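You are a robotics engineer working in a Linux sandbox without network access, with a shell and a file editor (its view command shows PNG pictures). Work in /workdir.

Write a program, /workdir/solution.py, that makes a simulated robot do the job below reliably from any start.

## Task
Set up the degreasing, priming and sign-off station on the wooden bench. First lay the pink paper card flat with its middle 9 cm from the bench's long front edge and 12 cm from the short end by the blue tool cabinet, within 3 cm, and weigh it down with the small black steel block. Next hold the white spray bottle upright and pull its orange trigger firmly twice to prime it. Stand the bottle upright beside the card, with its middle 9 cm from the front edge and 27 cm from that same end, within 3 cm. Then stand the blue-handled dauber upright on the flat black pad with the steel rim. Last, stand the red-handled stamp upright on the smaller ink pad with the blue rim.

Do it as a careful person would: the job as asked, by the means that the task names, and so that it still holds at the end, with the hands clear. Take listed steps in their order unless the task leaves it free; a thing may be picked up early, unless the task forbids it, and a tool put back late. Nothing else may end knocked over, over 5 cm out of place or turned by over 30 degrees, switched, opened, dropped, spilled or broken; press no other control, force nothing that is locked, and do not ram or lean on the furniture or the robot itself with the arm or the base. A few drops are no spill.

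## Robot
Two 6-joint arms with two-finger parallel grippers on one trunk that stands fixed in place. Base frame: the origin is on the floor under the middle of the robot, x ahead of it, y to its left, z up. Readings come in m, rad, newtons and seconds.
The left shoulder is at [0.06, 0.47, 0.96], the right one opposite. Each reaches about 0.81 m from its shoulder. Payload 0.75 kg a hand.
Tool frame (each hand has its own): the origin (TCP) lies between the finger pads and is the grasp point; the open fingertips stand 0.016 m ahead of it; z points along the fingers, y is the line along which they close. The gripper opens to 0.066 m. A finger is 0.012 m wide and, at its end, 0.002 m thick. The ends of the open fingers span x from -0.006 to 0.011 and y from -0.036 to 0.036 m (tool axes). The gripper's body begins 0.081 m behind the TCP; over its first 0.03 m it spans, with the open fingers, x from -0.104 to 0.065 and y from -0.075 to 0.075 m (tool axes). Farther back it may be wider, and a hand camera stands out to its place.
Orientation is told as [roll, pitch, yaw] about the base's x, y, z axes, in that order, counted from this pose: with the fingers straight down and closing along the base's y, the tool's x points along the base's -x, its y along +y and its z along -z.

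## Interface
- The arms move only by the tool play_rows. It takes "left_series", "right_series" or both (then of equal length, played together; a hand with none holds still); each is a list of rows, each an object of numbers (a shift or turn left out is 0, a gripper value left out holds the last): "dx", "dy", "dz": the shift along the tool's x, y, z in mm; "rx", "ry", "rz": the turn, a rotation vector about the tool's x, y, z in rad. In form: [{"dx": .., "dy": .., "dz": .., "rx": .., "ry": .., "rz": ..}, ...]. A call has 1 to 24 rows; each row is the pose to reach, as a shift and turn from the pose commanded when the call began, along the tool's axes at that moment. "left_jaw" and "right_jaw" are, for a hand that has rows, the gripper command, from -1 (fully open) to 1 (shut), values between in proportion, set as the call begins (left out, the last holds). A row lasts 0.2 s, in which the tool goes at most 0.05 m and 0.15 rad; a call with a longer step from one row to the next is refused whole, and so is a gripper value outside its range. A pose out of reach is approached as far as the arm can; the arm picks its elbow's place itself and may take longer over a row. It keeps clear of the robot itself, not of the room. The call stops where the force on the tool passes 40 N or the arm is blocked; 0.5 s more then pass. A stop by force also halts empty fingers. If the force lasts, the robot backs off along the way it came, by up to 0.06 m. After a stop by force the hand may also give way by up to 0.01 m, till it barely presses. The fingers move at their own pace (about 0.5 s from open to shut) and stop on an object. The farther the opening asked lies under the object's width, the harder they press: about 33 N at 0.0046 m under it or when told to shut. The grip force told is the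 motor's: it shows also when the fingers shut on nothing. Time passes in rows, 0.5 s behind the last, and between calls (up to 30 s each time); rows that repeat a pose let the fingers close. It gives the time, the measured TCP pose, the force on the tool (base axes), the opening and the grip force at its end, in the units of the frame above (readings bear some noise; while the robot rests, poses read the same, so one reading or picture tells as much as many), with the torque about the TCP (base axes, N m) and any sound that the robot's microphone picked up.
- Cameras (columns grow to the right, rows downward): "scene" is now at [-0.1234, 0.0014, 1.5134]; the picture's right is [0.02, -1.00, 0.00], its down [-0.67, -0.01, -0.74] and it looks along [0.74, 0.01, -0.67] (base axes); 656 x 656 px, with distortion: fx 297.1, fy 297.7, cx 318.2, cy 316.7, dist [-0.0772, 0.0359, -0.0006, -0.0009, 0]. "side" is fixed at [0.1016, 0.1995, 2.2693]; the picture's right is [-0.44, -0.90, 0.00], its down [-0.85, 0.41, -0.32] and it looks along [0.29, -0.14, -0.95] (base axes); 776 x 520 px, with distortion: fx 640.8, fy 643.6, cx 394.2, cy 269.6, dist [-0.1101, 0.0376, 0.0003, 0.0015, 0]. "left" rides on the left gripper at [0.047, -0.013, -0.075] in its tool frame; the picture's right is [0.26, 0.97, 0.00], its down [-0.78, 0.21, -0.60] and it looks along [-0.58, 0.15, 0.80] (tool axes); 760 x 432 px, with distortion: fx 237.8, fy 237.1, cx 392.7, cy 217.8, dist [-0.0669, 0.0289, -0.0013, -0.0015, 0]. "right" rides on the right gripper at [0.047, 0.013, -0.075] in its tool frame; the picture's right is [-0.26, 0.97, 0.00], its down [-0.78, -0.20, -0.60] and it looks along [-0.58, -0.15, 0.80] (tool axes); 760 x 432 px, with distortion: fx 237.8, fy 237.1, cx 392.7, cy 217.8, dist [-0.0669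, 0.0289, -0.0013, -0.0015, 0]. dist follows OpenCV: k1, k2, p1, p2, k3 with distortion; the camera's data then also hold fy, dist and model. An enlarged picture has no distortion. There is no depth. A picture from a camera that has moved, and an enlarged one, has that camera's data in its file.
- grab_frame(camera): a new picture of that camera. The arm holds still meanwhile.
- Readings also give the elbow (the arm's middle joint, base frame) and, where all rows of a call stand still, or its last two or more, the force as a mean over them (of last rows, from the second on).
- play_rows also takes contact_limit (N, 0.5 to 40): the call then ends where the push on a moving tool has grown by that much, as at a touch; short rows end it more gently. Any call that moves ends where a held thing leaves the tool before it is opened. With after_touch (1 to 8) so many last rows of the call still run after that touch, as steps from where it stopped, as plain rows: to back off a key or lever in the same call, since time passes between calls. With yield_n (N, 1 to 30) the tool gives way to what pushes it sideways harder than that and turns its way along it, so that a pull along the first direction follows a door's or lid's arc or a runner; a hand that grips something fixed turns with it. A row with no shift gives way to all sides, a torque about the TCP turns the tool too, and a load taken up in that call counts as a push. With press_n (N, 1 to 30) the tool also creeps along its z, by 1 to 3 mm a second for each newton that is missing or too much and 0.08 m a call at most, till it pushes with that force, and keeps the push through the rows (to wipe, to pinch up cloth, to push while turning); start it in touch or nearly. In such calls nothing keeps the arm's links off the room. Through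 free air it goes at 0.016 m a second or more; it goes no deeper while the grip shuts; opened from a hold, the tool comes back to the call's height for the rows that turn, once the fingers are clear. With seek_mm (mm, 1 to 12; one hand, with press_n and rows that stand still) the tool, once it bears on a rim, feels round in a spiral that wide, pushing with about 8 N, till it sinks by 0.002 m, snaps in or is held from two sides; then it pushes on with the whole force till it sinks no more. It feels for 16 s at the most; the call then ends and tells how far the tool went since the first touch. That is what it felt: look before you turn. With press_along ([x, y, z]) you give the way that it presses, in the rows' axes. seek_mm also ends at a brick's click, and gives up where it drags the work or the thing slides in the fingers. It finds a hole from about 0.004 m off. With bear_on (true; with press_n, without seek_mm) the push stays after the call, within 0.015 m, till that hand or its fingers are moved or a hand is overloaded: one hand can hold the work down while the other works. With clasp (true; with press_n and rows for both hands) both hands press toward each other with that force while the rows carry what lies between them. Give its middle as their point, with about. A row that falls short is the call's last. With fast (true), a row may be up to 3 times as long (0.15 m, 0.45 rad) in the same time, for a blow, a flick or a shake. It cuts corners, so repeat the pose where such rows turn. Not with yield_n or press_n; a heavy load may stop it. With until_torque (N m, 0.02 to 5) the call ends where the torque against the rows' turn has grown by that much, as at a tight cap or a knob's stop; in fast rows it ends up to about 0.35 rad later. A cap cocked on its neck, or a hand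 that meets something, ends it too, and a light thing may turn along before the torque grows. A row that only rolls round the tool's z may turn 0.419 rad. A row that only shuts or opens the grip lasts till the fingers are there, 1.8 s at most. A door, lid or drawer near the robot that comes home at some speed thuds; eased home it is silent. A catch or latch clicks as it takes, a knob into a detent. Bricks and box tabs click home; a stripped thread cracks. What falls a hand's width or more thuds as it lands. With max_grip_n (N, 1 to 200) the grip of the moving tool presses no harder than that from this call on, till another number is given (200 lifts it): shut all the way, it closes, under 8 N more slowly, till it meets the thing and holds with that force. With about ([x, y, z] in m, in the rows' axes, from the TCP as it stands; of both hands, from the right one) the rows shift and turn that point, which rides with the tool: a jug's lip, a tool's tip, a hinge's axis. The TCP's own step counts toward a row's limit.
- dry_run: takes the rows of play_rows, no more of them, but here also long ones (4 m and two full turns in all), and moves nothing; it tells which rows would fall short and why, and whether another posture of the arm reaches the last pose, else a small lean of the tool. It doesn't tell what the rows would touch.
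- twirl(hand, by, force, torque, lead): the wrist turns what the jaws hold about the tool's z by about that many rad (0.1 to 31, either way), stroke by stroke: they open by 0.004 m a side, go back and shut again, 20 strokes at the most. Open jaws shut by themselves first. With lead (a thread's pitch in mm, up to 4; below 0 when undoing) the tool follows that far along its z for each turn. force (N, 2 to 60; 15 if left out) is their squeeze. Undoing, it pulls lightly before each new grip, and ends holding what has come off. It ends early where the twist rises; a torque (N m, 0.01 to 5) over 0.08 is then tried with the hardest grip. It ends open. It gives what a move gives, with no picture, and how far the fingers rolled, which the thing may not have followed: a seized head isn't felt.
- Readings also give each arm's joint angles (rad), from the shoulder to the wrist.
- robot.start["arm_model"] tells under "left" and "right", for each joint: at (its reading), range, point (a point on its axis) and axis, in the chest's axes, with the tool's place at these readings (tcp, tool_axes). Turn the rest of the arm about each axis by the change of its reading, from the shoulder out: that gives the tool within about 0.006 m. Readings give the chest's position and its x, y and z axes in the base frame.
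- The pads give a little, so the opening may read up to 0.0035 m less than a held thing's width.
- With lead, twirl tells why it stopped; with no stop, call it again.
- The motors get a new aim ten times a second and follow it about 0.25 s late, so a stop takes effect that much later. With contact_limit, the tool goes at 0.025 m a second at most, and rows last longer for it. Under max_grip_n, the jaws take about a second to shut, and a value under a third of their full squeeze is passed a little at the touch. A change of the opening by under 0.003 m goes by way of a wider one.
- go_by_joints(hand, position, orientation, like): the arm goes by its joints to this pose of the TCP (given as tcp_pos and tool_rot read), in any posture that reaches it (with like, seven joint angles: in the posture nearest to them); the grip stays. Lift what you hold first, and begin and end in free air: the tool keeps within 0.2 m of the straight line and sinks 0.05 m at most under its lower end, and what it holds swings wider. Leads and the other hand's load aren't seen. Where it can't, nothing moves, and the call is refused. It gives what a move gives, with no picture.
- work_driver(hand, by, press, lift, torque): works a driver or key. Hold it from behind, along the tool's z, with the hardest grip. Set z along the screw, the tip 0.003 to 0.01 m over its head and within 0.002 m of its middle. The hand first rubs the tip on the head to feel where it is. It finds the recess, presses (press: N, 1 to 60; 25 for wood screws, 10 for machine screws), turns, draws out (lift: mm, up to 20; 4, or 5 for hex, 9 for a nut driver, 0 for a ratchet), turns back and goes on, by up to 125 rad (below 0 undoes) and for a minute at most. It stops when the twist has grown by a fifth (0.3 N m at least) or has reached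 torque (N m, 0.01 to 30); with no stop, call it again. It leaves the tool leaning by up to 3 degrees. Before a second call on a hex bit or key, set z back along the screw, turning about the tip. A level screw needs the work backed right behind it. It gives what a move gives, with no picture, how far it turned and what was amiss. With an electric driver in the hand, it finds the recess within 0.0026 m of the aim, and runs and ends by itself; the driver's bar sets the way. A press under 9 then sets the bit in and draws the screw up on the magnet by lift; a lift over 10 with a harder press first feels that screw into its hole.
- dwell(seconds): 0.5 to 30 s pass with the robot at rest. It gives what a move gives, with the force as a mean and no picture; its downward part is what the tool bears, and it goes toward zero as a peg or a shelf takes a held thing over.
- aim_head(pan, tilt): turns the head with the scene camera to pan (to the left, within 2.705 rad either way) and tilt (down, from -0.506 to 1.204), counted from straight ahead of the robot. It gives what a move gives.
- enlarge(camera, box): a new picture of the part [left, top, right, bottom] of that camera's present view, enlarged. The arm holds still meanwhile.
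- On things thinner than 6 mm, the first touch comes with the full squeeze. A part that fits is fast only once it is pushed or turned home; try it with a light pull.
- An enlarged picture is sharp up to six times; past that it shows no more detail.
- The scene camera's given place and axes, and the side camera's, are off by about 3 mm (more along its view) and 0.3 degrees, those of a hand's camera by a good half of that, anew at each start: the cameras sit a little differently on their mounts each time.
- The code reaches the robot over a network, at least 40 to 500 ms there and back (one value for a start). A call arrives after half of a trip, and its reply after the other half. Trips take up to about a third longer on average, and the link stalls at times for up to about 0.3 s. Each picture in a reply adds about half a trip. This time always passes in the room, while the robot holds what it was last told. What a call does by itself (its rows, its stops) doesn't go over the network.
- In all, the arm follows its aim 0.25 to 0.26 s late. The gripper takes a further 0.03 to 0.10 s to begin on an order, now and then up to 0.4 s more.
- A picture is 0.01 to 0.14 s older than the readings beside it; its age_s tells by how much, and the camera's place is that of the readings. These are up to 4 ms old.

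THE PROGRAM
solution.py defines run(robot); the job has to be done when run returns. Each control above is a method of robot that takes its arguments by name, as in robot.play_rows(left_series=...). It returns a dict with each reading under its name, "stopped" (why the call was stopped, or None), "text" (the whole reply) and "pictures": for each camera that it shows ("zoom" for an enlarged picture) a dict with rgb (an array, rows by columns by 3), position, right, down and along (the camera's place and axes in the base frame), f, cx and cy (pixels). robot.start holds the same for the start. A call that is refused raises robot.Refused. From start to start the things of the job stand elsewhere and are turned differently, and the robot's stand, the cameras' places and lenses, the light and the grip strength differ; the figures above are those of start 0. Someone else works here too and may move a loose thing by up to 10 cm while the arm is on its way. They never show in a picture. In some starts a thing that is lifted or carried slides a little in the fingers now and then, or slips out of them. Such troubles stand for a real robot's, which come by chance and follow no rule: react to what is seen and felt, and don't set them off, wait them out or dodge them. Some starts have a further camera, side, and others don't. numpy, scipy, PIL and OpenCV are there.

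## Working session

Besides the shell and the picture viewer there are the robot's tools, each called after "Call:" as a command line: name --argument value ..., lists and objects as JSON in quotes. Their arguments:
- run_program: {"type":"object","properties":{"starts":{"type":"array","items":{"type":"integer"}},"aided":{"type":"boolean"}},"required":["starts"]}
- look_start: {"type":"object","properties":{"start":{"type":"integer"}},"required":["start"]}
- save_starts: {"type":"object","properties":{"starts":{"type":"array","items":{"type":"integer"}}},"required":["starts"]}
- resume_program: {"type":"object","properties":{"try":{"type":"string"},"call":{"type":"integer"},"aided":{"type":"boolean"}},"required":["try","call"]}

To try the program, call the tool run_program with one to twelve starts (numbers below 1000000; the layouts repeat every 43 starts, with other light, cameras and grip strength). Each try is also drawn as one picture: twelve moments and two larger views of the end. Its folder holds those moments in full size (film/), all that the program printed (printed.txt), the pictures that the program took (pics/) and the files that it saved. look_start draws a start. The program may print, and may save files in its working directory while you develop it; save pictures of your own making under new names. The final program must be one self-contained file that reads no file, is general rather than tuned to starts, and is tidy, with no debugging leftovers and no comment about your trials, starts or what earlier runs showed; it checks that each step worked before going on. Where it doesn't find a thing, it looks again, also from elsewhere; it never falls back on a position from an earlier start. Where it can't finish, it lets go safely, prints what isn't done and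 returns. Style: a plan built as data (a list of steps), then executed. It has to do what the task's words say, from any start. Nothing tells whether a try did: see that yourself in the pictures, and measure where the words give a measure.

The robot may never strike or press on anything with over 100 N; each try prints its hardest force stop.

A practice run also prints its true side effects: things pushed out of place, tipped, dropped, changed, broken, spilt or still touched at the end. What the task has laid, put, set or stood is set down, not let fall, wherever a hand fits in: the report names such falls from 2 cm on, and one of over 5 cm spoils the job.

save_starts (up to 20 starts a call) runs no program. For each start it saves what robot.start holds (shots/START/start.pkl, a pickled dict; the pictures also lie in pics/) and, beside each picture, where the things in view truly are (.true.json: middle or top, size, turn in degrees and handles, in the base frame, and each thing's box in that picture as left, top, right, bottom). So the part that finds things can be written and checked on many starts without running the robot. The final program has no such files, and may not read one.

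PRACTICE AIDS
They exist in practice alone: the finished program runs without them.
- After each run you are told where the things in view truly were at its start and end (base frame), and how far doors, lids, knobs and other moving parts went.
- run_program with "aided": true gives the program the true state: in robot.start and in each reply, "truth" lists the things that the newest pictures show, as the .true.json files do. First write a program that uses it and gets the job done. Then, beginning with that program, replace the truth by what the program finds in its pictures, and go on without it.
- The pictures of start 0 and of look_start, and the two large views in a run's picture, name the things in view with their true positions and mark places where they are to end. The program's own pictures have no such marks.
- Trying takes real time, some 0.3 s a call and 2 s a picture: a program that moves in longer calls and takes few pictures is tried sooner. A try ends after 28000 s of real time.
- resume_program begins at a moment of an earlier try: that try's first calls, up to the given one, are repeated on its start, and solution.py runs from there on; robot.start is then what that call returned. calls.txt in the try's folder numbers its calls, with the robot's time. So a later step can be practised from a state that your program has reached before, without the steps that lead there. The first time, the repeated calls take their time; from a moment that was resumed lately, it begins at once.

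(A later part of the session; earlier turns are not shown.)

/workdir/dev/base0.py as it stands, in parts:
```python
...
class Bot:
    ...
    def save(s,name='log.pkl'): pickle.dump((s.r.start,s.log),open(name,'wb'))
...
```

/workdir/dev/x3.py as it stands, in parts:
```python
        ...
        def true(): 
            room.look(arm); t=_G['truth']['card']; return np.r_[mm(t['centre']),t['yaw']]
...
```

Call:
run_program --starts '[250,251,252,253,254,255,256,257,258,259,260,261]'

```text
start 250: the program ran to its end; ended at 266 s after 192 calls; force stops 0; side effects: none; picture: runs/067_start250/film.png
truly, at the start (base frame, m): index card middle [0.448, -0.117, 0.901], turned 180.0 degrees; fitting bench top top [0.73, 0.85, 0.9], turned -90.0 degrees; setting block middle [0.43, -0.32, 0.912], turned 180.0 degrees; spray bottle middle [0.467, -0.01, 1.035], turned 90.0 degrees; spray bottle trigger middle [0.467, -0.046, 1.125], turned to -0.0 degrees (shut 0.0, open 20.0); primer dauber middle [0.44, 0.46, 0.942], turned -46.0 degrees; primer pad middle [0.495, 0.146, 0.909], turned 32.0 degrees; rubber stamp middle [0.496, -0.237, 0.939], turned 29.0 degrees; ink pad middle [0.594, -0.182, 0.907], turned 111.0 degrees; warming oven door middle [0.711, -0.134, 1.215], turned to 0.0 degrees (shut 0.0, open 110.0); warming oven heat dial middle [0.694, -0.24, 0.972], turned to -0.0 degrees (shut 0.0, open 270.0)
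truly, at the end (base frame, m): index card middle [0.468, -0.225, 0.901], turned 179.0 degrees; fitting bench top top [0.73, 0.85, 0.9], turned -90.0 degrees; setting block middle [0.471, -0.224, 0.915], turned 180.0 degrees; spray bottle middle [0.468, -0.087, 1.035], turned 99.0 degrees; spray bottle trigger middle [0.474, -0.123, 1.125], turned to -0.0 degrees (shut 0.0, open 20.0); primer dauber middle [0.494, 0.145, 0.961], turned -137.0 degrees; primer pad middle [0.495, 0.146, 0.909], turned 32.0 degrees; rubber stamp middle [0.596, -0.181, 0.953], turned 26.0 degrees; ink pad middle [0.595, -0.181, 0.907], turned 111.0 degrees; plastic cup middle [0.5, 0.56, 0.95], turned 180.0 degrees; kitchen scale tare button middle [0.464, 0.725, 0.919], slid to -0.0 (shut 0.0, open 0.002); adhesive nozzle middle [0.64, 0.505, 0.93], turned 180.0 degrees; kitchen scale middle [0.55, 0.78, 0.909], turned -90.0 degrees
truly, parts that move: spray bottle trigger turns from 0 (shut) to 20 (open) degrees: -0 at the start, -0 to 20 on the way, -0 at the end; warming oven door turns from 0 (shut) to 110 (open) degrees: 0 at the start, 0 to 0 on the way, 0 at the end; warming oven heat dial turns from 0 (shut) to 270 (open) degrees: -0 at the start, -0 to -0 on the way, -0 at the end; kitchen scale tare button slides from 0 (shut) to 2 (open) mm: -0 at the start, -0 to -0 on the way, -0 at the end; right fitting bench drawer slides from 0 (shut) to 465 (open) mm: 0 at the start, 0 to 0 on the way, 0 at the end
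All steps are done.

start 251: the program ran to its end; ended at 208 s after 177 calls; force stops 0; side effects: none; picture: runs/067_start251/film.png
truly, at the start (base frame, m): index card middle [0.393, -0.171, 0.901], turned 180.0 degrees; fitting bench top top [0.68, 0.85, 0.9], turned -90.0 degrees; setting block middle [0.431, -0.331, 0.912], turned -75.0 degrees; spray bottle middle [0.389, 0.088, 1.035], turned 90.0 degrees; spray bottle trigger middle [0.389, 0.052, 1.125], turned to -0.0 degrees (shut 0.0, open 20.0); primer dauber middle [0.519, 0.36, 0.942], turned 88.0 degrees; primer pad middle [0.389, 0.287, 0.909], turned -18.0 degrees; rubber stamp middle [0.496, -0.196, 0.939], turned -82.0 degrees; ink pad middle [0.596, -0.228, 0.907], turned -62.0 degrees; warming oven door middle [0.661, -0.134, 1.215], turned to 0.0 degrees (shut 0.0, open 110.0); measuring jug middle [0.63, 0.24, 0.972], turned 20.0 degrees; warming oven heat dial middle [0.644, -0.24, 0.972], turned to -0.0 degrees (shut 0.0, open 270.0); right fitting bench drawer middle [0.547, 0.111, 0.777], slid to 0.0 (shut 0.0, open 0.465)
truly, at the end (base frame, m): index card middle [0.413, -0.231, 0.901], turned -178.0 degrees; fitting bench top top [0.68, 0.85, 0.9], turned -90.0 degrees; setting block middle [0.415, -0.23, 0.915], turned -27.0 degrees; spray bottle middle [0.423, -0.08, 1.035], turned 96.0 degrees; spray bottle trigger middle [0.427, -0.116, 1.125], turned to -0.0 degrees (shut 0.0, open 20.0); primer dauber middle [0.386, 0.284, 0.961], turned -8.0 degrees; primer pad middle [0.389, 0.287, 0.909], turned -18.0 degrees; rubber stamp middle [0.601, -0.226, 0.953], turned -103.0 degrees; ink pad middle [0.597, -0.228, 0.907], turned -62.0 degrees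; plastic cup middle [0.45, 0.56, 0.95], turned 180.0 degrees; kitchen scale tare button middle [0.414, 0.725, 0.919], slid to -0.0 (shut 0.0, open 0.002); adhesive nozzle middle [0.59, 0.505, 0.93], turned 180.0 degrees; kitchen scale middle [0.5, 0.78, 0.909], turned -90.0 degrees; adhesive nozzle middle [0.62, 0.585, 0.93], turned 180.0 degrees
truly, parts that move: spray bottle trigger turns from 0 (shut) to 20 (open) degrees: -0 at the start, -0 to 20 on the way, -0 at the end; warming oven door turns from 0 (shut) to 110 (open) degrees: 0 at the start, 0 to 0 on the way, 0 at the end; warming oven heat dial turns from 0 (shut) to 270 (open) degrees: -0 at the start, -0 to -0 on the way, -0 at the end; right fitting bench drawer slides from 0 (shut) to 465 (open) mm: 0 at the start, 0 to 0 on the way, 0 at the end; kitchen scale tare button slides from 0 (shut) to 2 (open) mm: -0 at the start, -0 to -0 on the way, -0 at the end
All steps are done.

start 252: the program ran to its end; ended at 210 s after 164 calls; force stops 0; side effects: none; picture: runs/067_start252/film.png
truly, at the start (base frame, m): index card middle [0.481, -0.26, 0.901], turned -180.0 degrees; fitting bench top top [0.78, 0.8, 0.9], turned -90.0 degrees; setting block middle [0.503, -0.382, 0.912], turned -6.0 degrees; spray bottle middle [0.517, -0.016, 1.035], turned 90.0 degrees; spray bottle trigger middle [0.517, -0.052, 1.125], turned to -0.0 degrees (shut 0.0, open 20.0); primer dauber middle [0.458, 0.294, 0.942], turned 67.0 degrees; primer pad middle [0.551, 0.132, 0.909], turned 144.0 degrees; rubber stamp middle [0.627, -0.352, 0.939], turned 163.0 degrees; ink pad middle [0.712, -0.195, 0.907], turned 56.0 degrees; plastic cup middle [0.55, 0.51, 0.95], turned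 -180.0 degrees; kitchen scale tare button middle [0.514, 0.675, 0.919], slid to -0.0 (shut 0.0, open 0.002); adhesive nozzle middle [0.69, 0.455, 0.93], turned -180.0 degrees; adhesive nozzle middle [0.72, 0.535, 0.93], turned -180.0 degrees; kitchen scale middle [0.6, 0.73, 0.909], turned -90.0 degrees; sponge middle [0.75, 0.35, 0.916]
truly, at the end (base frame, m): index card middle [0.524, -0.301, 0.901], turned 178.0 degrees; fitting bench top top [0.78, 0.8, 0.9], turned -90.0 degrees; setting block middle [0.527, -0.301, 0.915], turned 1.0 degrees; spray bottle middle [0.539, -0.131, 1.035], turned 100.0 degrees; spray bottle trigger middle [0.545, -0.168, 1.125], turned to -0.0 degrees (shut 0.0, open 20.0); primer dauber middle [0.551, 0.133, 0.961], turned -17.0 degrees; primer pad middle [0.551, 0.132, 0.909], turned 144.0 degrees; rubber stamp middle [0.705, -0.194, 0.953], turned 163.0 degrees; ink pad middle [0.713, -0.195, 0.907], turned 56.0 degrees; plastic cup middle [0.55, 0.51, 0.95], turned -180.0 degrees; kitchen scale tare button middle [0.514, 0.675, 0.919], slid to -0.0 (shut 0.0, open 0.002); kitchen scale middle [0.6, 0.73, 0.909], turned -90.0 degrees
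truly, parts that move: spray bottle trigger turns from 0 (shut) to 20 (open) degrees: -0 at the start, -0 to 20 on the way, -0 at the end; kitchen scale tare button slides from 0 (shut) to 2 (open) mm: -0 at the start, -0 to -0 on the way, -0 at the end; warming oven heat dial turns from 0 (shut) to 270 (open) degrees: -0 at the start, -0 to -0 on the way, -0 at the end; warming oven door turns from 0 (shut) to 110 (open) degrees: 0 at the start, 0 to 0 on the way, 0 at the end; right fitting bench drawer slides from 0 (shut) to 465 (open) mm: 0 at the start, 0 to 0 on the way, 0 at the end
Planning anew: the card is not where it was.
All steps are done.

start 253: the program ran to its end; ended at 344 s after 270 calls; force stops 0; side effects: none; picture: runs/067_start253/film.png
truly, at the start (base frame, m): index card middle [0.509, -0.088, 0.901], turned 180.0 degrees; fitting bench top top [0.78, 0.85, 0.9], turned -90.0 degrees; setting block middle [0.48, -0.32, 0.912], turned 180.0 degrees; spray bottle middle [0.505, 0.026, 1.035], turned 90.0 degrees; spray bottle trigger middle [0.505, -0.01, 1.125], turned to -0.0 degrees (shut 0.0, open 20.0); primer dauber middle [0.487, 0.31, 0.942], turned -64.0 degrees; primer pad middle [0.513, 0.168, 0.909], turned 114.0 degrees; rubber stamp middle [0.566, -0.299, 0.939], turned -94.0 degrees; ink pad middle [0.542, -0.2, 0.907], turned 17.0 degrees
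truly, at the end (base frame, m): index card middle [0.507, -0.219, 0.901], turned -179.0 degrees; fitting bench top top [0.78, 0.85, 0.9], turned -90.0 degrees; setting block middle [0.493, -0.218, 0.915], turned 123.0 degrees; spray bottle middle [0.512, -0.072, 1.035], turned 101.0 degrees; spray bottle trigger middle [0.519, -0.108, 1.125], turned to -0.0 degrees (shut 0.0, open 20.0); primer dauber middle [0.512, 0.168, 0.961], turned -67.0 degrees; primer pad middle [0.513, 0.168, 0.909], turned 114.0 degrees; rubber stamp middle [0.546, -0.152, 0.954], turned -26.0 degrees; ink pad middle [0.547, -0.158, 0.908], turned 8.0 degrees; plastic cup middle [0.55, 0.56, 0.95], turned 180.0 degrees; kitchen scale tare button middle [0.514, 0.725, 0.919], slid to -0.0 (shut 0.0, open 0.002)
truly, parts that move: spray bottle trigger turns from 0 (shut) to 20 (open) degrees: -0 at the start, -0 to 20 on the way, -0 at the end; kitchen scale tare button slides from 0 (shut) to 2 (open) mm: -0 at the start, -0 to -0 on the way, -0 at the end; warming oven heat dial turns from 0 (shut) to 270 (open) degrees: -0 at the start, -0 to -0 on the way, -0 at the end; warming oven door turns from 0 (shut) to 110 (open) degrees: 0 at the start, 0 to 0 on the way, 0 at the end; right fitting bench drawer slides from 0 (shut) to 465 (open) mm: 0 at the start, 0 to 0 on the way, 0 at the end
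Planning anew: the ink pad is not where it was.
Setback: something is in the way of the right hand.
Planning anew: the block is not where it was.
Planning anew: the block is not where it was.
All steps are done.

start 254: the program ran to its end; ended at 261 s after 189 calls; force stops 0; side effects: none; picture: runs/067_start254/film.png
truly, at the start (base frame, m): index card middle [0.444, -0.295, 0.901], turned -180.0 degrees; fitting bench top top [0.73, 0.8, 0.9], turned -90.0 degrees; setting block middle [0.455, -0.385, 0.912], turned -6.0 degrees; spray bottle middle [0.434, -0.033, 1.035], turned 90.0 degrees; spray bottle trigger middle [0.434, -0.069, 1.125], turned to -0.0 degrees (shut 0.0, open 20.0); primer dauber middle [0.505, 0.193, 0.942], turned 103.0 degrees; primer pad middle [0.419, 0.192, 0.909], turned -97.0 degrees; rubber stamp middle [0.534, -0.314, 0.939], turned 99.0 degrees; ink pad middle [0.657, -0.298, 0.907], turned 15.0 degrees; plastic cup middle [0.5, 0.51, 0.95], turned -180.0 degrees; kitchen scale tare button middle [0.464, 0.675, 0.919], slid to -0.0 (shut 0.0, open 0.002); adhesive nozzle middle [0.64, 0.455, 0.93], turned -180.0 degrees; adhesive nozzle middle [0.67, 0.535, 0.93], turned -180.0 degrees; kitchen scale middle [0.55, 0.73, 0.909], turned -90.0 degrees; sponge middle [0.7, 0.35, 0.916]; adhesive nozzle middle [0.745, 0.48, 0.93], turned -180.0 degrees
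truly, at the end (base frame, m): index card middle [0.468, -0.279, 0.901], turned 180.0 degrees; fitting bench top top [0.73, 0.8, 0.9], turned -90.0 degrees; setting block middle [0.471, -0.279, 0.915], turned -1.0 degrees; spray bottle middle [0.462, -0.123, 1.035], turned 105.0 degrees; spray bottle trigger middle [0.471, -0.158, 1.125], turned to -0.0 degrees (shut 0.0, open 20.0); primer dauber middle [0.416, 0.19, 0.961], turned 84.0 degrees; primer pad middle [0.419, 0.192, 0.909], turned -97.0 degrees; rubber stamp middle [0.654, -0.291, 0.953], turned 84.0 degrees; ink pad middle [0.657, -0.298, 0.907], turned 15.0 degrees; plastic cup middle [0.5, 0.51, 0.95], turned -180.0 degrees; kitchen scale tare button middle [0.464, 0.675, 0.919], slid to -0.0 (shut 0.0, open 0.002); kitchen scale middle [0.55, 0.73, 0.909], turned -90.0 degrees; adhesive nozzle middle [0.64, 0.455, 0.93], turned -180.0 degrees
truly, parts that move: spray bottle trigger turns from 0 (shut) to 20 (open) degrees: -0 at the start, -0 to 20 on the way, -0 at the end; kitchen scale tare button slides from 0 (shut) to 2 (open) mm: -0 at the start, -0 to -0 on the way, -0 at the end; warming oven door turns from 0 (shut) to 110 (open) degrees: 0 at the start, 0 to 0 on the way, 0 at the end; warming oven heat dial turns from 0 (shut) to 270 (open) degrees: -0 at the start, -0 to 0.7 on the way, -0 at the end; right fitting bench drawer slides from 0 (shut) to 465 (open) mm: 0 at the start, 0 to 0 on the way, 0 at the end
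All steps are done.

start 255: the program ran to its end; ended at 230 s after 171 calls; force stops 0; side effects: none; picture: runs/067_start255/film.png
truly, at the start (base frame, m): index card middle [0.385, -0.12, 0.901], turned 180.0 degrees; fitting bench top top [0.68, 0.9, 0.9], turned -90.0 degrees; setting block middle [0.406, -0.287, 0.912], turned -175.0 degrees; spray bottle middle [0.377, 0.051, 1.035], turned 90.0 degrees; spray bottle trigger middle [0.377, 0.015, 1.125], turned to -0.0 degrees (shut 0.0, open 20.0); primer dauber middle [0.441, 0.424, 0.942], turned 50.0 degrees; primer pad middle [0.43, 0.232, 0.909], turned 178.0 degrees; rubber stamp middle [0.457, -0.225, 0.939], turned 171.0 degrees; ink pad middle [0.607, -0.096, 0.907], turned -161.0 degrees; warming oven door middle [0.661, -0.084, 1.215], turned to 0.0 degrees (shut 0.0, open 110.0); warming oven heat dial middle [0.644, -0.19, 0.972], turned to -0.0 degrees (shut 0.0, open 270.0); measuring jug middle [0.63, 0.29, 0.972], turned 20.0 degrees
truly, at the end (base frame, m): index card middle [0.42, -0.165, 0.901], turned -179.0 degrees; fitting bench top top [0.68, 0.9, 0.9], turned -90.0 degrees; setting block middle [0.413, -0.165, 0.915], turned 151.0 degrees; spray bottle middle [0.42, -0.035, 1.035], turned 93.0 degrees; spray bottle trigger middle [0.422, -0.071, 1.125], turned to -0.0 degrees (shut 0.0, open 20.0); primer dauber middle [0.431, 0.23, 0.961], turned -2.0 degrees; primer pad middle [0.43, 0.232, 0.909], turned 178.0 degrees; rubber stamp middle [0.611, -0.096, 0.953], turned 177.0 degrees; ink pad middle [0.608, -0.096, 0.907], turned -161.0 degrees; plastic cup middle [0.45, 0.61, 0.95], turned 180.0 degrees; kitchen scale tare button middle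 [0.414, 0.775, 0.919], slid to -0.0 (shut 0.0, open 0.002); adhesive nozzle middle [0.59, 0.555, 0.93], turned 180.0 degrees; adhesive nozzle middle [0.62, 0.635, 0.93], turned 180.0 degrees; kitchen scale middle [0.5, 0.83, 0.909], turned -90.0 degrees
truly, parts that move: spray bottle trigger turns from 0 (shut) to 20 (open) degrees: -0 at the start, -0 to 20 on the way, -0 at the end; warming oven door turns from 0 (shut) to 110 (open) degrees: 0 at the start, 0 to 0 on the way, 0 at the end; warming oven heat dial turns from 0 (shut) to 270 (open) degrees: -0 at the start, -0 to -0 on the way, -0 at the end; kitchen scale tare button slides from 0 (shut) to 2 (open) mm: -0 at the start, -0 to -0 on the way, -0 at the end; right fitting bench drawer slides from 0 (shut) to 465 (open) mm: 0 at the start, 0 to 0 on the way, 0 at the end
All steps are done.

start 256: the program ran to its end; ended at 252 s after 212 calls; force stops 0; side effects: none; picture: runs/067_start256/film.png
truly, at the start (base frame, m): index card middle [0.4, -0.13, 0.901], turned -180.0 degrees; fitting bench top top [0.68, 0.85, 0.9], turned -90.0 degrees; setting block middle [0.38, -0.32, 0.912], turned -180.0 degrees; spray bottle middle [0.431, -0.031, 1.035], turned 90.0 degrees; spray bottle trigger middle [0.431, -0.067, 1.125], turned to -0.0 degrees (shut 0.0, open 20.0); primer dauber middle [0.386, 0.412, 0.942], turned -12.0 degrees; primer pad middle [0.423, 0.217, 0.909], turned 17.0 degrees; rubber stamp middle [0.518, -0.256, 0.939], turned 115.0 degrees; ink pad middle [0.421, -0.221, 0.907], turned -168.0 degrees; warming oven door middle [0.661, -0.134, 1.215], turned to 0.0 degrees (shut 0.0, open 110.0); warming oven heat dial middle [0.644, -0.24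, 0.972], turned to -0.0 degrees (shut 0.0, open 270.0); measuring jug middle [0.63, 0.24, 0.972], turned 20.0 degrees
truly, at the end (base frame, m): index card middle [0.421, -0.248, 0.901], turned -180.0 degrees; fitting bench top top [0.68, 0.85, 0.9], turned -90.0 degrees; setting block middle [0.419, -0.262, 0.915], turned 179.0 degrees; spray bottle middle [0.42, -0.085, 1.035], turned 90.0 degrees; spray bottle trigger middle [0.42, -0.121, 1.125], turned to -0.0 degrees (shut 0.0, open 20.0); primer dauber middle [0.422, 0.216, 0.961], turned 8.0 degrees; primer pad middle [0.423, 0.217, 0.909], turned 17.0 degrees; rubber stamp middle [0.423, -0.178, 0.954], turned 169.0 degrees; ink pad middle [0.422, -0.181, 0.908], turned -179.0 degrees; plastic cup middle [0.45, 0.56, 0.95], turned -180.0 degrees; kitchen scale tare button middle [0.414, 0.725, 0.919], slid to -0.0 (shut 0.0, open 0.002); adhesive nozzle middle [0.59, 0.505, 0.93], turned -180.0 degrees; kitchen scale middle [0.5, 0.78, 0.909], turned -90.0 degrees; adhesive nozzle middle [0.62, 0.585, 0.93], turned -180.0 degrees
truly, parts that move: spray bottle trigger turns from 0 (shut) to 20 (open) degrees: -0 at the start, -0 to 20 on the way, -0 at the end; warming oven door turns from 0 (shut) to 110 (open) degrees: 0 at the start, 0 to 0 on the way, 0 at the end; warming oven heat dial turns from 0 (shut) to 270 (open) degrees: -0 at the start, -0 to -0 on the way, -0 at the end; kitchen scale tare button slides from 0 (shut) to 2 (open) mm: -0 at the start, -0 to -0 on the way, -0 at the end; right fitting bench drawer slides from 0 (shut) to 465 (open) mm: 0 at the start, 0 to 0 on the way, 0 at the end
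Planning anew: the block is not where it was.
All steps are done.

start 257: the program ran to its end; ended at 206 s after 172 calls; force stops 0; side effects: none; picture: runs/067_start257/film.png
truly, at the start (base frame, m): index card middle [0.388, -0.112, 0.901], turned 180.0 degrees; fitting bench top top [0.68, 0.85, 0.9], turned -90.0 degrees; setting block middle [0.38, -0.32, 0.912], turned 180.0 degrees; spray bottle middle [0.414, 0.069, 1.035], turned 90.0 degrees; spray bottle trigger middle [0.414, 0.033, 1.125], turned to -0.0 degrees (shut 0.0, open 20.0); primer dauber middle [0.382, 0.401, 0.942], turned 59.0 degrees; primer pad middle [0.457, 0.262, 0.909], turned -81.0 degrees; rubber stamp middle [0.586, -0.322, 0.939], turned -33.0 degrees; ink pad middle [0.565, -0.194, 0.907], turned 88.0 degrees; warming oven door middle [0.661, -0.134, 1.215], turned to 0.0 degrees (shut 0.0, open 110.0); warming oven heat dial middle [0.644, -0.24, 0.972], turned to -0.0 degrees (shut 0.0, open 270.0); measuring jug middle [0.63, 0.24, 0.972], turned 20.0 degrees
truly, at the end (base frame, m): index card middle [0.422, -0.235, 0.901], turned 179.0 degrees; fitting bench top top [0.68, 0.85, 0.9], turned -90.0 degrees; setting block middle [0.422, -0.233, 0.915], turned 178.0 degrees; spray bottle middle [0.419, -0.084, 1.035], turned 89.0 degrees; spray bottle trigger middle [0.419, -0.121, 1.125], turned to -0.0 degrees (shut 0.0, open 20.0); primer dauber middle [0.458, 0.261, 0.961], turned 86.0 degrees; primer pad middle [0.457, 0.262, 0.909], turned -81.0 degrees; rubber stamp middle [0.567, -0.192, 0.953], turned -37.0 degrees; ink pad middle [0.566, -0.194, 0.907], turned 88.0 degrees; plastic cup middle [0.45, 0.56, 0.95], turned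 180.0 degrees; kitchen scale tare button middle [0.414, 0.725, 0.919], slid to -0.0 (shut 0.0, open 0.002); adhesive nozzle middle [0.59, 0.505, 0.93], turned 180.0 degrees; kitchen scale middle [0.5, 0.78, 0.909], turned -90.0 degrees; adhesive nozzle middle [0.62, 0.585, 0.93], turned 180.0 degrees
truly, parts that move: spray bottle trigger turns from 0 (shut) to 20 (open) degrees: -0 at the start, -0 to 20 on the way, -0 at the end; warming oven door turns from 0 (shut) to 110 (open) degrees: 0 at the start, 0 to 0 on the way, 0 at the end; warming oven heat dial turns from 0 (shut) to 270 (open) degrees: -0 at the start, -0 to -0 on the way, -0 at the end; kitchen scale tare button slides from 0 (shut) to 2 (open) mm: -0 at the start, -0 to -0 on the way, -0 at the end; right fitting bench drawer slides from 0 (shut) to 465 (open) mm: 0 at the start, 0 to 0 on the way, 0 at the end
All steps are done.

start 258: the program ran to its end; ended at 222 s after 166 calls; force stops 0; side effects: none; picture: runs/067_start258/film.png
truly, at the start (base frame, m): index card middle [0.465, -0.085, 0.901], turned 180.0 degrees; fitting bench top top [0.73, 0.85, 0.9], turned -90.0 degrees; setting block middle [0.451, -0.327, 0.912], turned 18.0 degrees; spray bottle middle [0.418, 0.055, 1.035], turned 90.0 degrees; spray bottle trigger middle [0.418, 0.019, 1.125], turned to -0.0 degrees (shut 0.0, open 20.0); primer dauber middle [0.421, 0.372, 0.942], turned 98.0 degrees; primer pad middle [0.513, 0.131, 0.909], turned -98.0 degrees; rubber stamp middle [0.581, -0.167, 0.939], turned 151.0 degrees; ink pad middle [0.597, -0.247, 0.907], turned 176.0 degrees
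truly, at the end (base frame, m): index card middle [0.469, -0.233, 0.901], turned -180.0 degrees; fitting bench top top [0.73, 0.85, 0.9], turned -90.0 degrees; setting block middle [0.47, -0.233, 0.915], turned 29.0 degrees; spray bottle middle [0.47, -0.083, 1.035], turned 110.0 degrees; spray bottle trigger middle [0.482, -0.118, 1.125], turned to -0.0 degrees (shut 0.0, open 20.0); primer dauber middle [0.513, 0.132, 0.961], turned 93.0 degrees; primer pad middle [0.513, 0.131, 0.909], turned -98.0 degrees; rubber stamp middle [0.6, -0.245, 0.953], turned 161.0 degrees; ink pad middle [0.597, -0.247, 0.907], turned 176.0 degrees; plastic cup middle [0.5, 0.56, 0.95], turned 180.0 degrees; kitchen scale tare button middle [0.464, 0.725, 0.919], slid to -0.0 (shut 0.0, open 0.002); kitchen scale middle [0.55, 0.78, 0.909], turned -90.0 degrees; adhesive nozzle middle [0.64, 0.505, 0.93], turned 180.0 degrees
truly, parts that move: spray bottle trigger turns from 0 (shut) to 20 (open) degrees: -0 at the start, -0 to 20 on the way, -0 at the end; kitchen scale tare button slides from 0 (shut) to 2 (open) mm: -0 at the start, -0 to -0 on the way, -0 at the end; warming oven heat dial turns from 0 (shut) to 270 (open) degrees: -0 at the start, -0 to -0 on the way, -0 at the end; warming oven door turns from 0 (shut) to 110 (open) degrees: 0 at the start, 0 to 0 on the way, 0 at the end; right fitting bench drawer slides from 0 (shut) to 465 (open) mm: 0 at the start, 0 to 0 on the way, 0 at the end
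All steps are done.

start 259: the program ran to its end; ended at 257 s after 184 calls; force stops 0; side effects: none; picture: runs/067_start259/film.png
truly, at the start (base frame, m): index card middle [0.453, -0.12, 0.901], turned -180.0 degrees; fitting bench top top [0.73, 0.8, 0.9], turned -90.0 degrees; setting block middle [0.468, -0.384, 0.912], turned 99.0 degrees; spray bottle middle [0.42, 0.026, 1.035], turned 90.0 degrees; spray bottle trigger middle [0.42, -0.01, 1.125], turned to -0.0 degrees (shut 0.0, open 20.0); primer dauber middle [0.415, 0.284, 0.942], turned -39.0 degrees; primer pad middle [0.425, 0.164, 0.909], turned 166.0 degrees; rubber stamp middle [0.541, -0.332, 0.939], turned -132.0 degrees; ink pad middle [0.641, -0.298, 0.907], turned 49.0 degrees; plastic cup middle [0.5, 0.51, 0.95], turned -180.0 degrees; kitchen scale tare button middle [0.464, 0.675, 0.919], slid to -0.0 (shut 0.0, open 0.002); adhesive nozzle middle [0.64, 0.455, 0.93], turned -180.0 degrees; adhesive nozzle middle [0.67, 0.535, 0.93], turned -180.0 degrees; kitchen scale middle [0.55, 0.73, 0.909], turned -90.0 degrees; sponge middle [0.7, 0.35, 0.916]; adhesive nozzle middle [0.745, 0.48, 0.93], turned -180.0 degrees
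truly, at the end (base frame, m): index card middle [0.463, -0.272, 0.901], turned 177.0 degrees; fitting bench top top [0.73, 0.8, 0.9], turned -90.0 degrees; setting block middle [0.463, -0.272, 0.915], turned -95.0 degrees; spray bottle middle [0.464, -0.118, 1.035], turned 100.0 degrees; spray bottle trigger middle [0.47, -0.155, 1.125], turned to -0.0 degrees (shut 0.0, open 20.0); primer dauber middle [0.424, 0.163, 0.961], turned -13.0 degrees; primer pad middle [0.425, 0.164, 0.909], turned 166.0 degrees; rubber stamp middle [0.643, -0.299, 0.953], turned -112.0 degrees; ink pad middle [0.642, -0.298, 0.907], turned 49.0 degrees; plastic cup middle [0.5, 0.51, 0.95], turned -180.0 degrees; kitchen scale tare button middle [0.464, 0.675, 0.919], slid to -0.0 (shut 0.0, open 0.002); kitchen scale middle [0.55, 0.73, 0.909], turned -90.0 degrees; adhesive nozzle middle [0.64, 0.455, 0.93], turned -180.0 degrees
truly, parts that move: spray bottle trigger turns from 0 (shut) to 20 (open) degrees: -0 at the start, -0 to 20 on the way, -0 at the end; kitchen scale tare button slides from 0 (shut) to 2 (open) mm: -0 at the start, -0 to -0 on the way, -0 at the end; warming oven door turns from 0 (shut) to 110 (open) degrees: 0 at the start, 0 to 0 on the way, 0 at the end; warming oven heat dial turns from 0 (shut) to 270 (open) degrees: -0 at the start, -0 to -0 on the way, -0 at the end; right fitting bench drawer slides from 0 (shut) to 465 (open) mm: 0 at the start, 0 to 0 on the way, 0 at the end
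All steps are done.

start 260: the program ran to its end; ended at 326 s after 214 calls; force stops 0; side effects: none; picture: runs/067_start260/film.png
truly, at the start (base frame, m): index card middle [0.427, -0.094, 0.901], turned -180.0 degrees; fitting bench top top [0.73, 0.95, 0.9], turned -90.0 degrees; setting block middle [0.43, -0.22, 0.912], turned -180.0 degrees; spray bottle middle [0.446, 0.175, 1.035], turned 90.0 degrees; spray bottle trigger middle [0.446, 0.139, 1.125], turned to -0.0 degrees (shut 0.0, open 20.0); primer dauber middle [0.42, 0.398, 0.942], turned 171.0 degrees; primer pad middle [0.478, 0.306, 0.909], turned 89.0 degrees; rubber stamp middle [0.666, -0.221, 0.939], turned 128.0 degrees; ink pad middle [0.63, 0.02, 0.907], turned -25.0 degrees; warming oven door middle [0.711, -0.034, 1.215], turned to 0.0 degrees (shut 0.0, open 110.0)
truly, at the end (base frame, m): index card middle [0.47, -0.132, 0.901], turned -180.0 degrees; fitting bench top top [0.73, 0.95, 0.9], turned -90.0 degrees; setting block middle [0.473, -0.133, 0.915], turned -179.0 degrees; spray bottle middle [0.469, 0.014, 1.035], turned 83.0 degrees; spray bottle trigger middle [0.464, -0.022, 1.125], turned to -0.0 degrees (shut 0.0, open 20.0); primer dauber middle [0.48, 0.304, 0.961], turned 99.0 degrees; primer pad middle [0.478, 0.306, 0.909], turned 89.0 degrees; rubber stamp middle [0.625, 0.013, 0.953], turned 156.0 degrees; ink pad middle [0.63, 0.02, 0.907], turned -25.0 degrees; plastic cup middle [0.5, 0.66, 0.95], turned -180.0 degrees; kitchen scale tare button middle [0.464, 0.825, 0.919], slid to -0.0 (shut 0.0, open 0.002); adhesive nozzle middle [0.64, 0.605, 0.93], turned -180.0 degrees
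truly, parts that move: spray bottle trigger turns from 0 (shut) to 20 (open) degrees: -0 at the start, -0 to 20 on the way, -0 at the end; warming oven door turns from 0 (shut) to 110 (open) degrees: 0 at the start, 0 to 0 on the way, 0 at the end; kitchen scale tare button slides from 0 (shut) to 2 (open) mm: -0 at the start, -0 to -0 on the way, -0 at the end; right fitting bench drawer slides from 0 (shut) to 465 (open) mm: 0 at the start, 0 to 0 on the way, 0 at the end; warming oven heat dial turns from 0 (shut) to 270 (open) degrees: -0 at the start, -0 to -0 on the way, -0 at the end
All steps are done.

start 261: the program ran to its end; ended at 220 s after 185 calls; force stops 0; side effects: none; picture: runs/067_start261/film.png
truly, at the start (base frame, m): index card middle [0.433, -0.183, 0.901], turned 180.0 degrees; setting block middle [0.434, -0.329, 0.912], turned 13.0 degrees; spray bottle middle [0.415, -0.012, 1.035], turned 90.0 degrees; spray bottle trigger middle [0.415, -0.048, 1.125], turned to -0.0 degrees (shut 0.0, open 20.0); primer dauber middle [0.428, 0.43, 0.942], turned -35.0 degrees; primer pad middle [0.413, 0.222, 0.909], turned -87.0 degrees; rubber stamp middle [0.428, -0.265, 0.939], turned -10.0 degrees; ink pad middle [0.64, -0.232, 0.907], turned 170.0 degrees; plastic cup middle [0.5, 0.56, 0.95], turned 180.0 degrees; warming oven door middle [0.711, -0.134, 1.215], turned to 0.0 degrees (shut 0.0, open 110.0); adhesive nozzle middle [0.64, 0.505, 0.93], turned 180.0 degrees; warming oven heat dial middle [0.694, -0.24, 0.972], turned to -0.0 degrees (shut 0.0, open 270.0)
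truly, at the end (base frame, m): index card middle [0.47, -0.23, 0.901], turned -180.0 degrees; fitting bench top top [0.73, 0.85, 0.9], turned -90.0 degrees; setting block middle [0.472, -0.229, 0.915], turned -31.0 degrees; spray bottle middle [0.472, -0.082, 1.035], turned 110.0 degrees; spray bottle trigger middle [0.485, -0.117, 1.125], turned to -0.0 degrees (shut 0.0, open 20.0); primer dauber middle [0.411, 0.218, 0.961], turned -88.0 degrees; primer pad middle [0.413, 0.222, 0.909], turned -87.0 degrees; rubber stamp middle [0.634, -0.23, 0.953], turned -1.0 degrees; ink pad middle [0.641, -0.232, 0.907], turned 170.0 degrees; plastic cup middle [0.5, 0.56, 0.95], turned 180.0 degrees; kitchen scale middle [0.55, 0.78, 0.909], turned -90.0 degrees; adhesive nozzle middle [0.64, 0.505, 0.93], turned 180.0 degrees
truly, parts that move: spray bottle trigger turns from 0 (shut) to 20 (open) degrees: -0 at the start, -0 to 20 on the way, -0 at the end; warming oven door turns from 0 (shut) to 110 (open) degrees: 0 at the start, 0 to 0 on the way, 0 at the end; warming oven heat dial turns from 0 (shut) to 270 (open) degrees: -0 at the start, -0 to -0 on the way, -0 at the end; kitchen scale tare button slides from 0 (shut) to 2 (open) mm: -0 at the start, -0 to -0 on the way, -0 at the end; right fitting bench drawer slides from 0 (shut) to 465 (open) mm: 0 at the start, 0 to 0 on the way, 0 at the end
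All steps are done.
```

View /workdir/runs/067_start253/film.png

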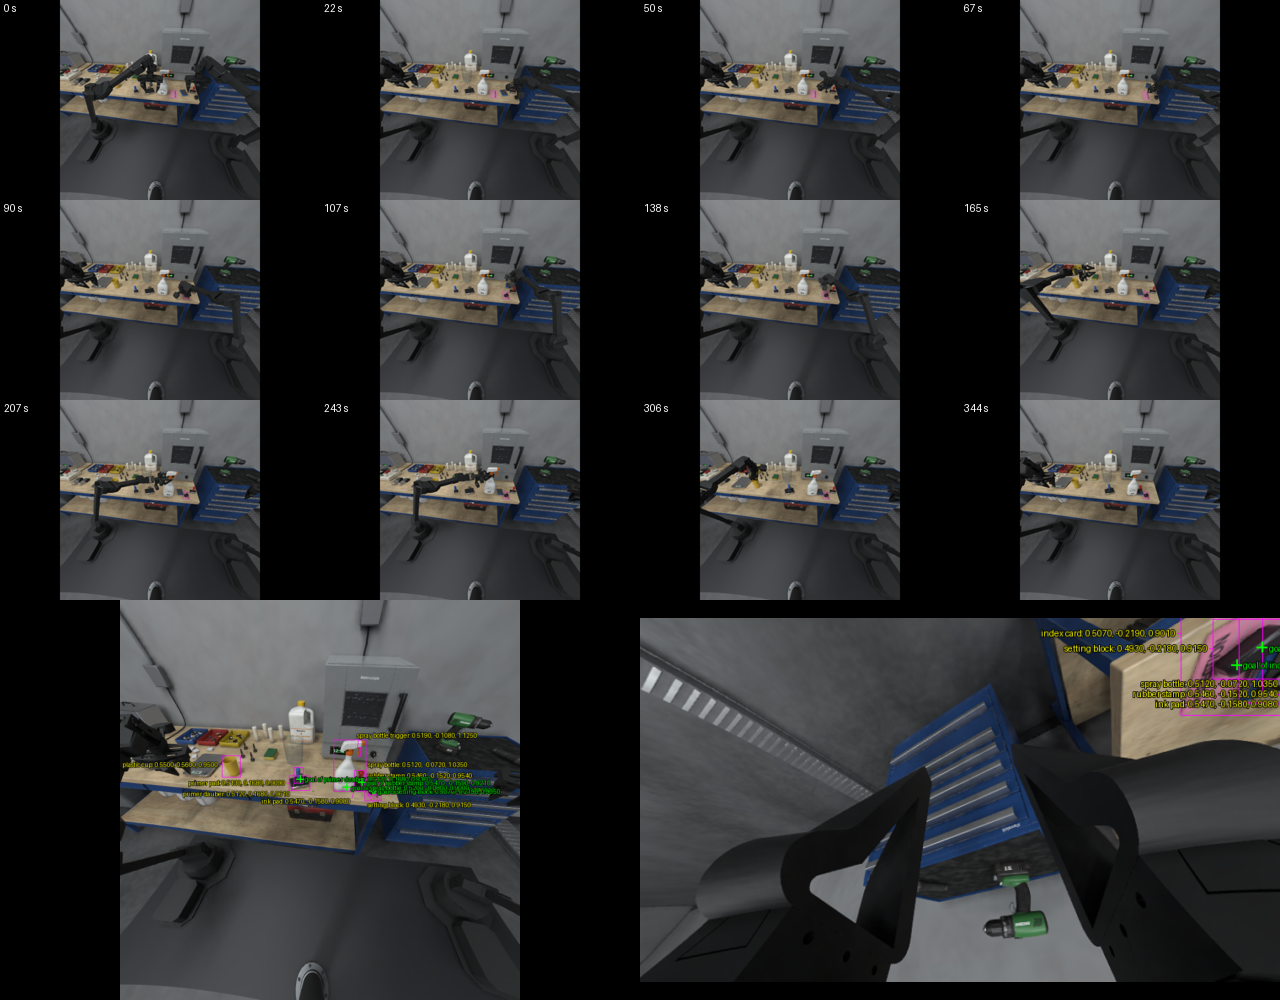

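```bash
cd /workdir && python3 - <<'E'
import json,glob,numpy as np
seen={};off={}
for f in glob.glob('shots/*/**/*.true.json',recursive=True):
    T=json.load(open(f)); T=T if isinstance(T,list) else T.get('things',T)
    s=int(f.split('/')[1].replace('start',''))%43
    for t in T:
        if 'dial' in t['name'] or 'oven door' in t['name']: seen.setdefault(t['name'],(s,t))
        if t['name'] in('index card','fitting bench top','spray bottle'): off.setdefault(s,{})[t['name']]=t
for k,v in seen.items(): print(k,v)
rows=[]
for s,d in off.items():
    if len(d)==3:
        b=d['fitting bench top']; b=np.array(b.get('top') or b.get('centre'))[:2]-[.35,1.2]
        rows.append((round(1000*np.linalg.norm(np.array(d['index card']['centre'])[:2]-b-[.09,.12])),round(1000*np.linalg.norm(np.array(d['spray bottle']['centre'])[:2]-b-[.09,.27])),s))
print(len(rows),sorted(rows)[:8],sorted(rows,key=lambda r:r[1])[:8])
E
ls runs/067_start253 runs/067_start253/pics | head -90 | tr '\n' ' '
```

```text
warming oven door (3, {'name': 'warming oven door', 'centre': [0.711, -0.134, 1.215], 'handles': [[0.645, -0.285, 1.215]], 'moves': 'turns', 'axis': [0.0, 0.0, -1.0], 'pivot': [0.71, 0.058, 1.15], 'now': 0.0, 'shut_open': [0.0, 110.0], 'box': [-14, 183, 269, 429]})
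warming oven heat dial (3, {'name': 'warming oven heat dial', 'centre': [0.694, -0.24, 0.972], 'handles': [[0.695, -0.24, 0.972]], 'moves': 'turns', 'axis': [1.0, 0.0, 0.0], 'pivot': [0.705, -0.24, 0.972], 'now': -0.0, 'shut_open': [0.0, 270.0], 'box': [147, 300, 166, 318]})
43 [(30, 103, 39), (34, 58, 24), (34, 115, 18), (38, 116, 26), (43, 59, 20), (44, 114, 37), (45, 75, 34), (49, 112, 29)] [(102, 50, 41), (94, 53, 33), (34, 58, 24), (43, 59, 20), (115, 70, 35), (67, 71, 19), (91, 72, 30), (55, 73, 23)]
runs/067_start253: calls.txt film film.png pics printed.txt solution.py  runs/067_start253/pics: 000_left.json 000_left.png 000_right.json 000_right.png 000_scene.json 000_scene.png 000_side.json 000_side.png 004_zoom.json 004_zoom.png 005_zoom.json 005_zoom.png 006_zoom.json 006_zoom.png 007_zoom.json 007_zoom.png 008_zoom.json 008_zoom.png 009_right.json 009_right.png 013_right.json 013_right.png 016_right.json 016_right.png 018_right.json 018_right.png 019_zoom.json 019_zoom.png 021_right.json 021_right.png 024_right.json 024_right.png 026_right.json 026_right.png 031_right.json 031_right.png 033_right.json 033_right.png 035_right.json 035_right.png 041_right.json 041_right.png 045_right.json 045_right.png 047_right.json 047_right.png 049_right.json 049_right.png 055_right.json 055_right.png 057_right.json 057_right.png 060_right.json 060_right.png 066_right.json 066_right.png 068_right.json 068_right.png 070_right.json 070_right.png 075_right.json 075_right.png 077_right.json 077_right.png 080_right.json 080_right.png 082_right.json 082_right.png 088_right.json 088_right.png 092_right.json 092_right.png 095_right.json 095_right.png 097_right.json 097_right.png 105_zoom.json 105_zoom.png 106_zoom.json 106_zoom.png 107_zoom.json 
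```

```bash
cd /workdir && ls runs/067_start253/pics | grep png | sed -n 38,60p | tr '\n' ' '; sed -n 86,104p runs/067_start253/calls.txt | tr '\n' ';'; python3 - <<'E'
from PIL import Image
import glob
fs=[f'runs/067_start253/pics/{n}_right.png' for n in ('088','092','095','097')]+sorted(f for f in glob.glob('runs/067_start253/pics/1[012]?_right.png'))[:4]
W=Image.new('RGB',(1520,432*4))
for i,f in enumerate(fs): W.paste(Image.open(f),(760*(i%2),432*(i//2)))
W.resize((1140,1296)).save('m.png'); print(fs)
E
```

```text
097_right.png 105_zoom.png 106_zoom.png 107_zoom.png 108_zoom.png 112_right.png 114_right.png 116_right.png 117_right.png 120_right.png 122_right.png 126_right.png 129_right.png 131_right.png 133_right.png 140_right.png 145_left.png 148_left.png 150_left.png 151_zoom.png 153_zoom.png 154_left.png 157_left.png 86 114.3 s play_rows;87 114.5 s enlarge;88 114.6 s enlarge;89 114.8 s enlarge;90 114.9 s enlarge;91 119.8 s play_rows;92 123.2 s play_rows;93 123.3 s grab_frame;94 125.6 s play_rows;95 125.7 s grab_frame;96 127.8 s play_rows;97 127.9 s grab_frame;98 128.6 s grab_frame;99 130.8 s play_rows;100 130.9 s grab_frame;101 132.5 s play_rows;102 132.6 s grab_frame;103 133.9 s play_rows;104 135.4 s play_rows;['runs/067_start253/pics/088_right.png', 'runs/067_start253/pics/092_right.png', 'runs/067_start253/pics/095_right.png', 'runs/067_start253/pics/097_right.png', 'runs/067_start253/pics/112_right.png', 'runs/067_start253/pics/114_right.png', 'runs/067_start253/pics/116_right.png', 'runs/067_start253/pics/117_right.png']
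```

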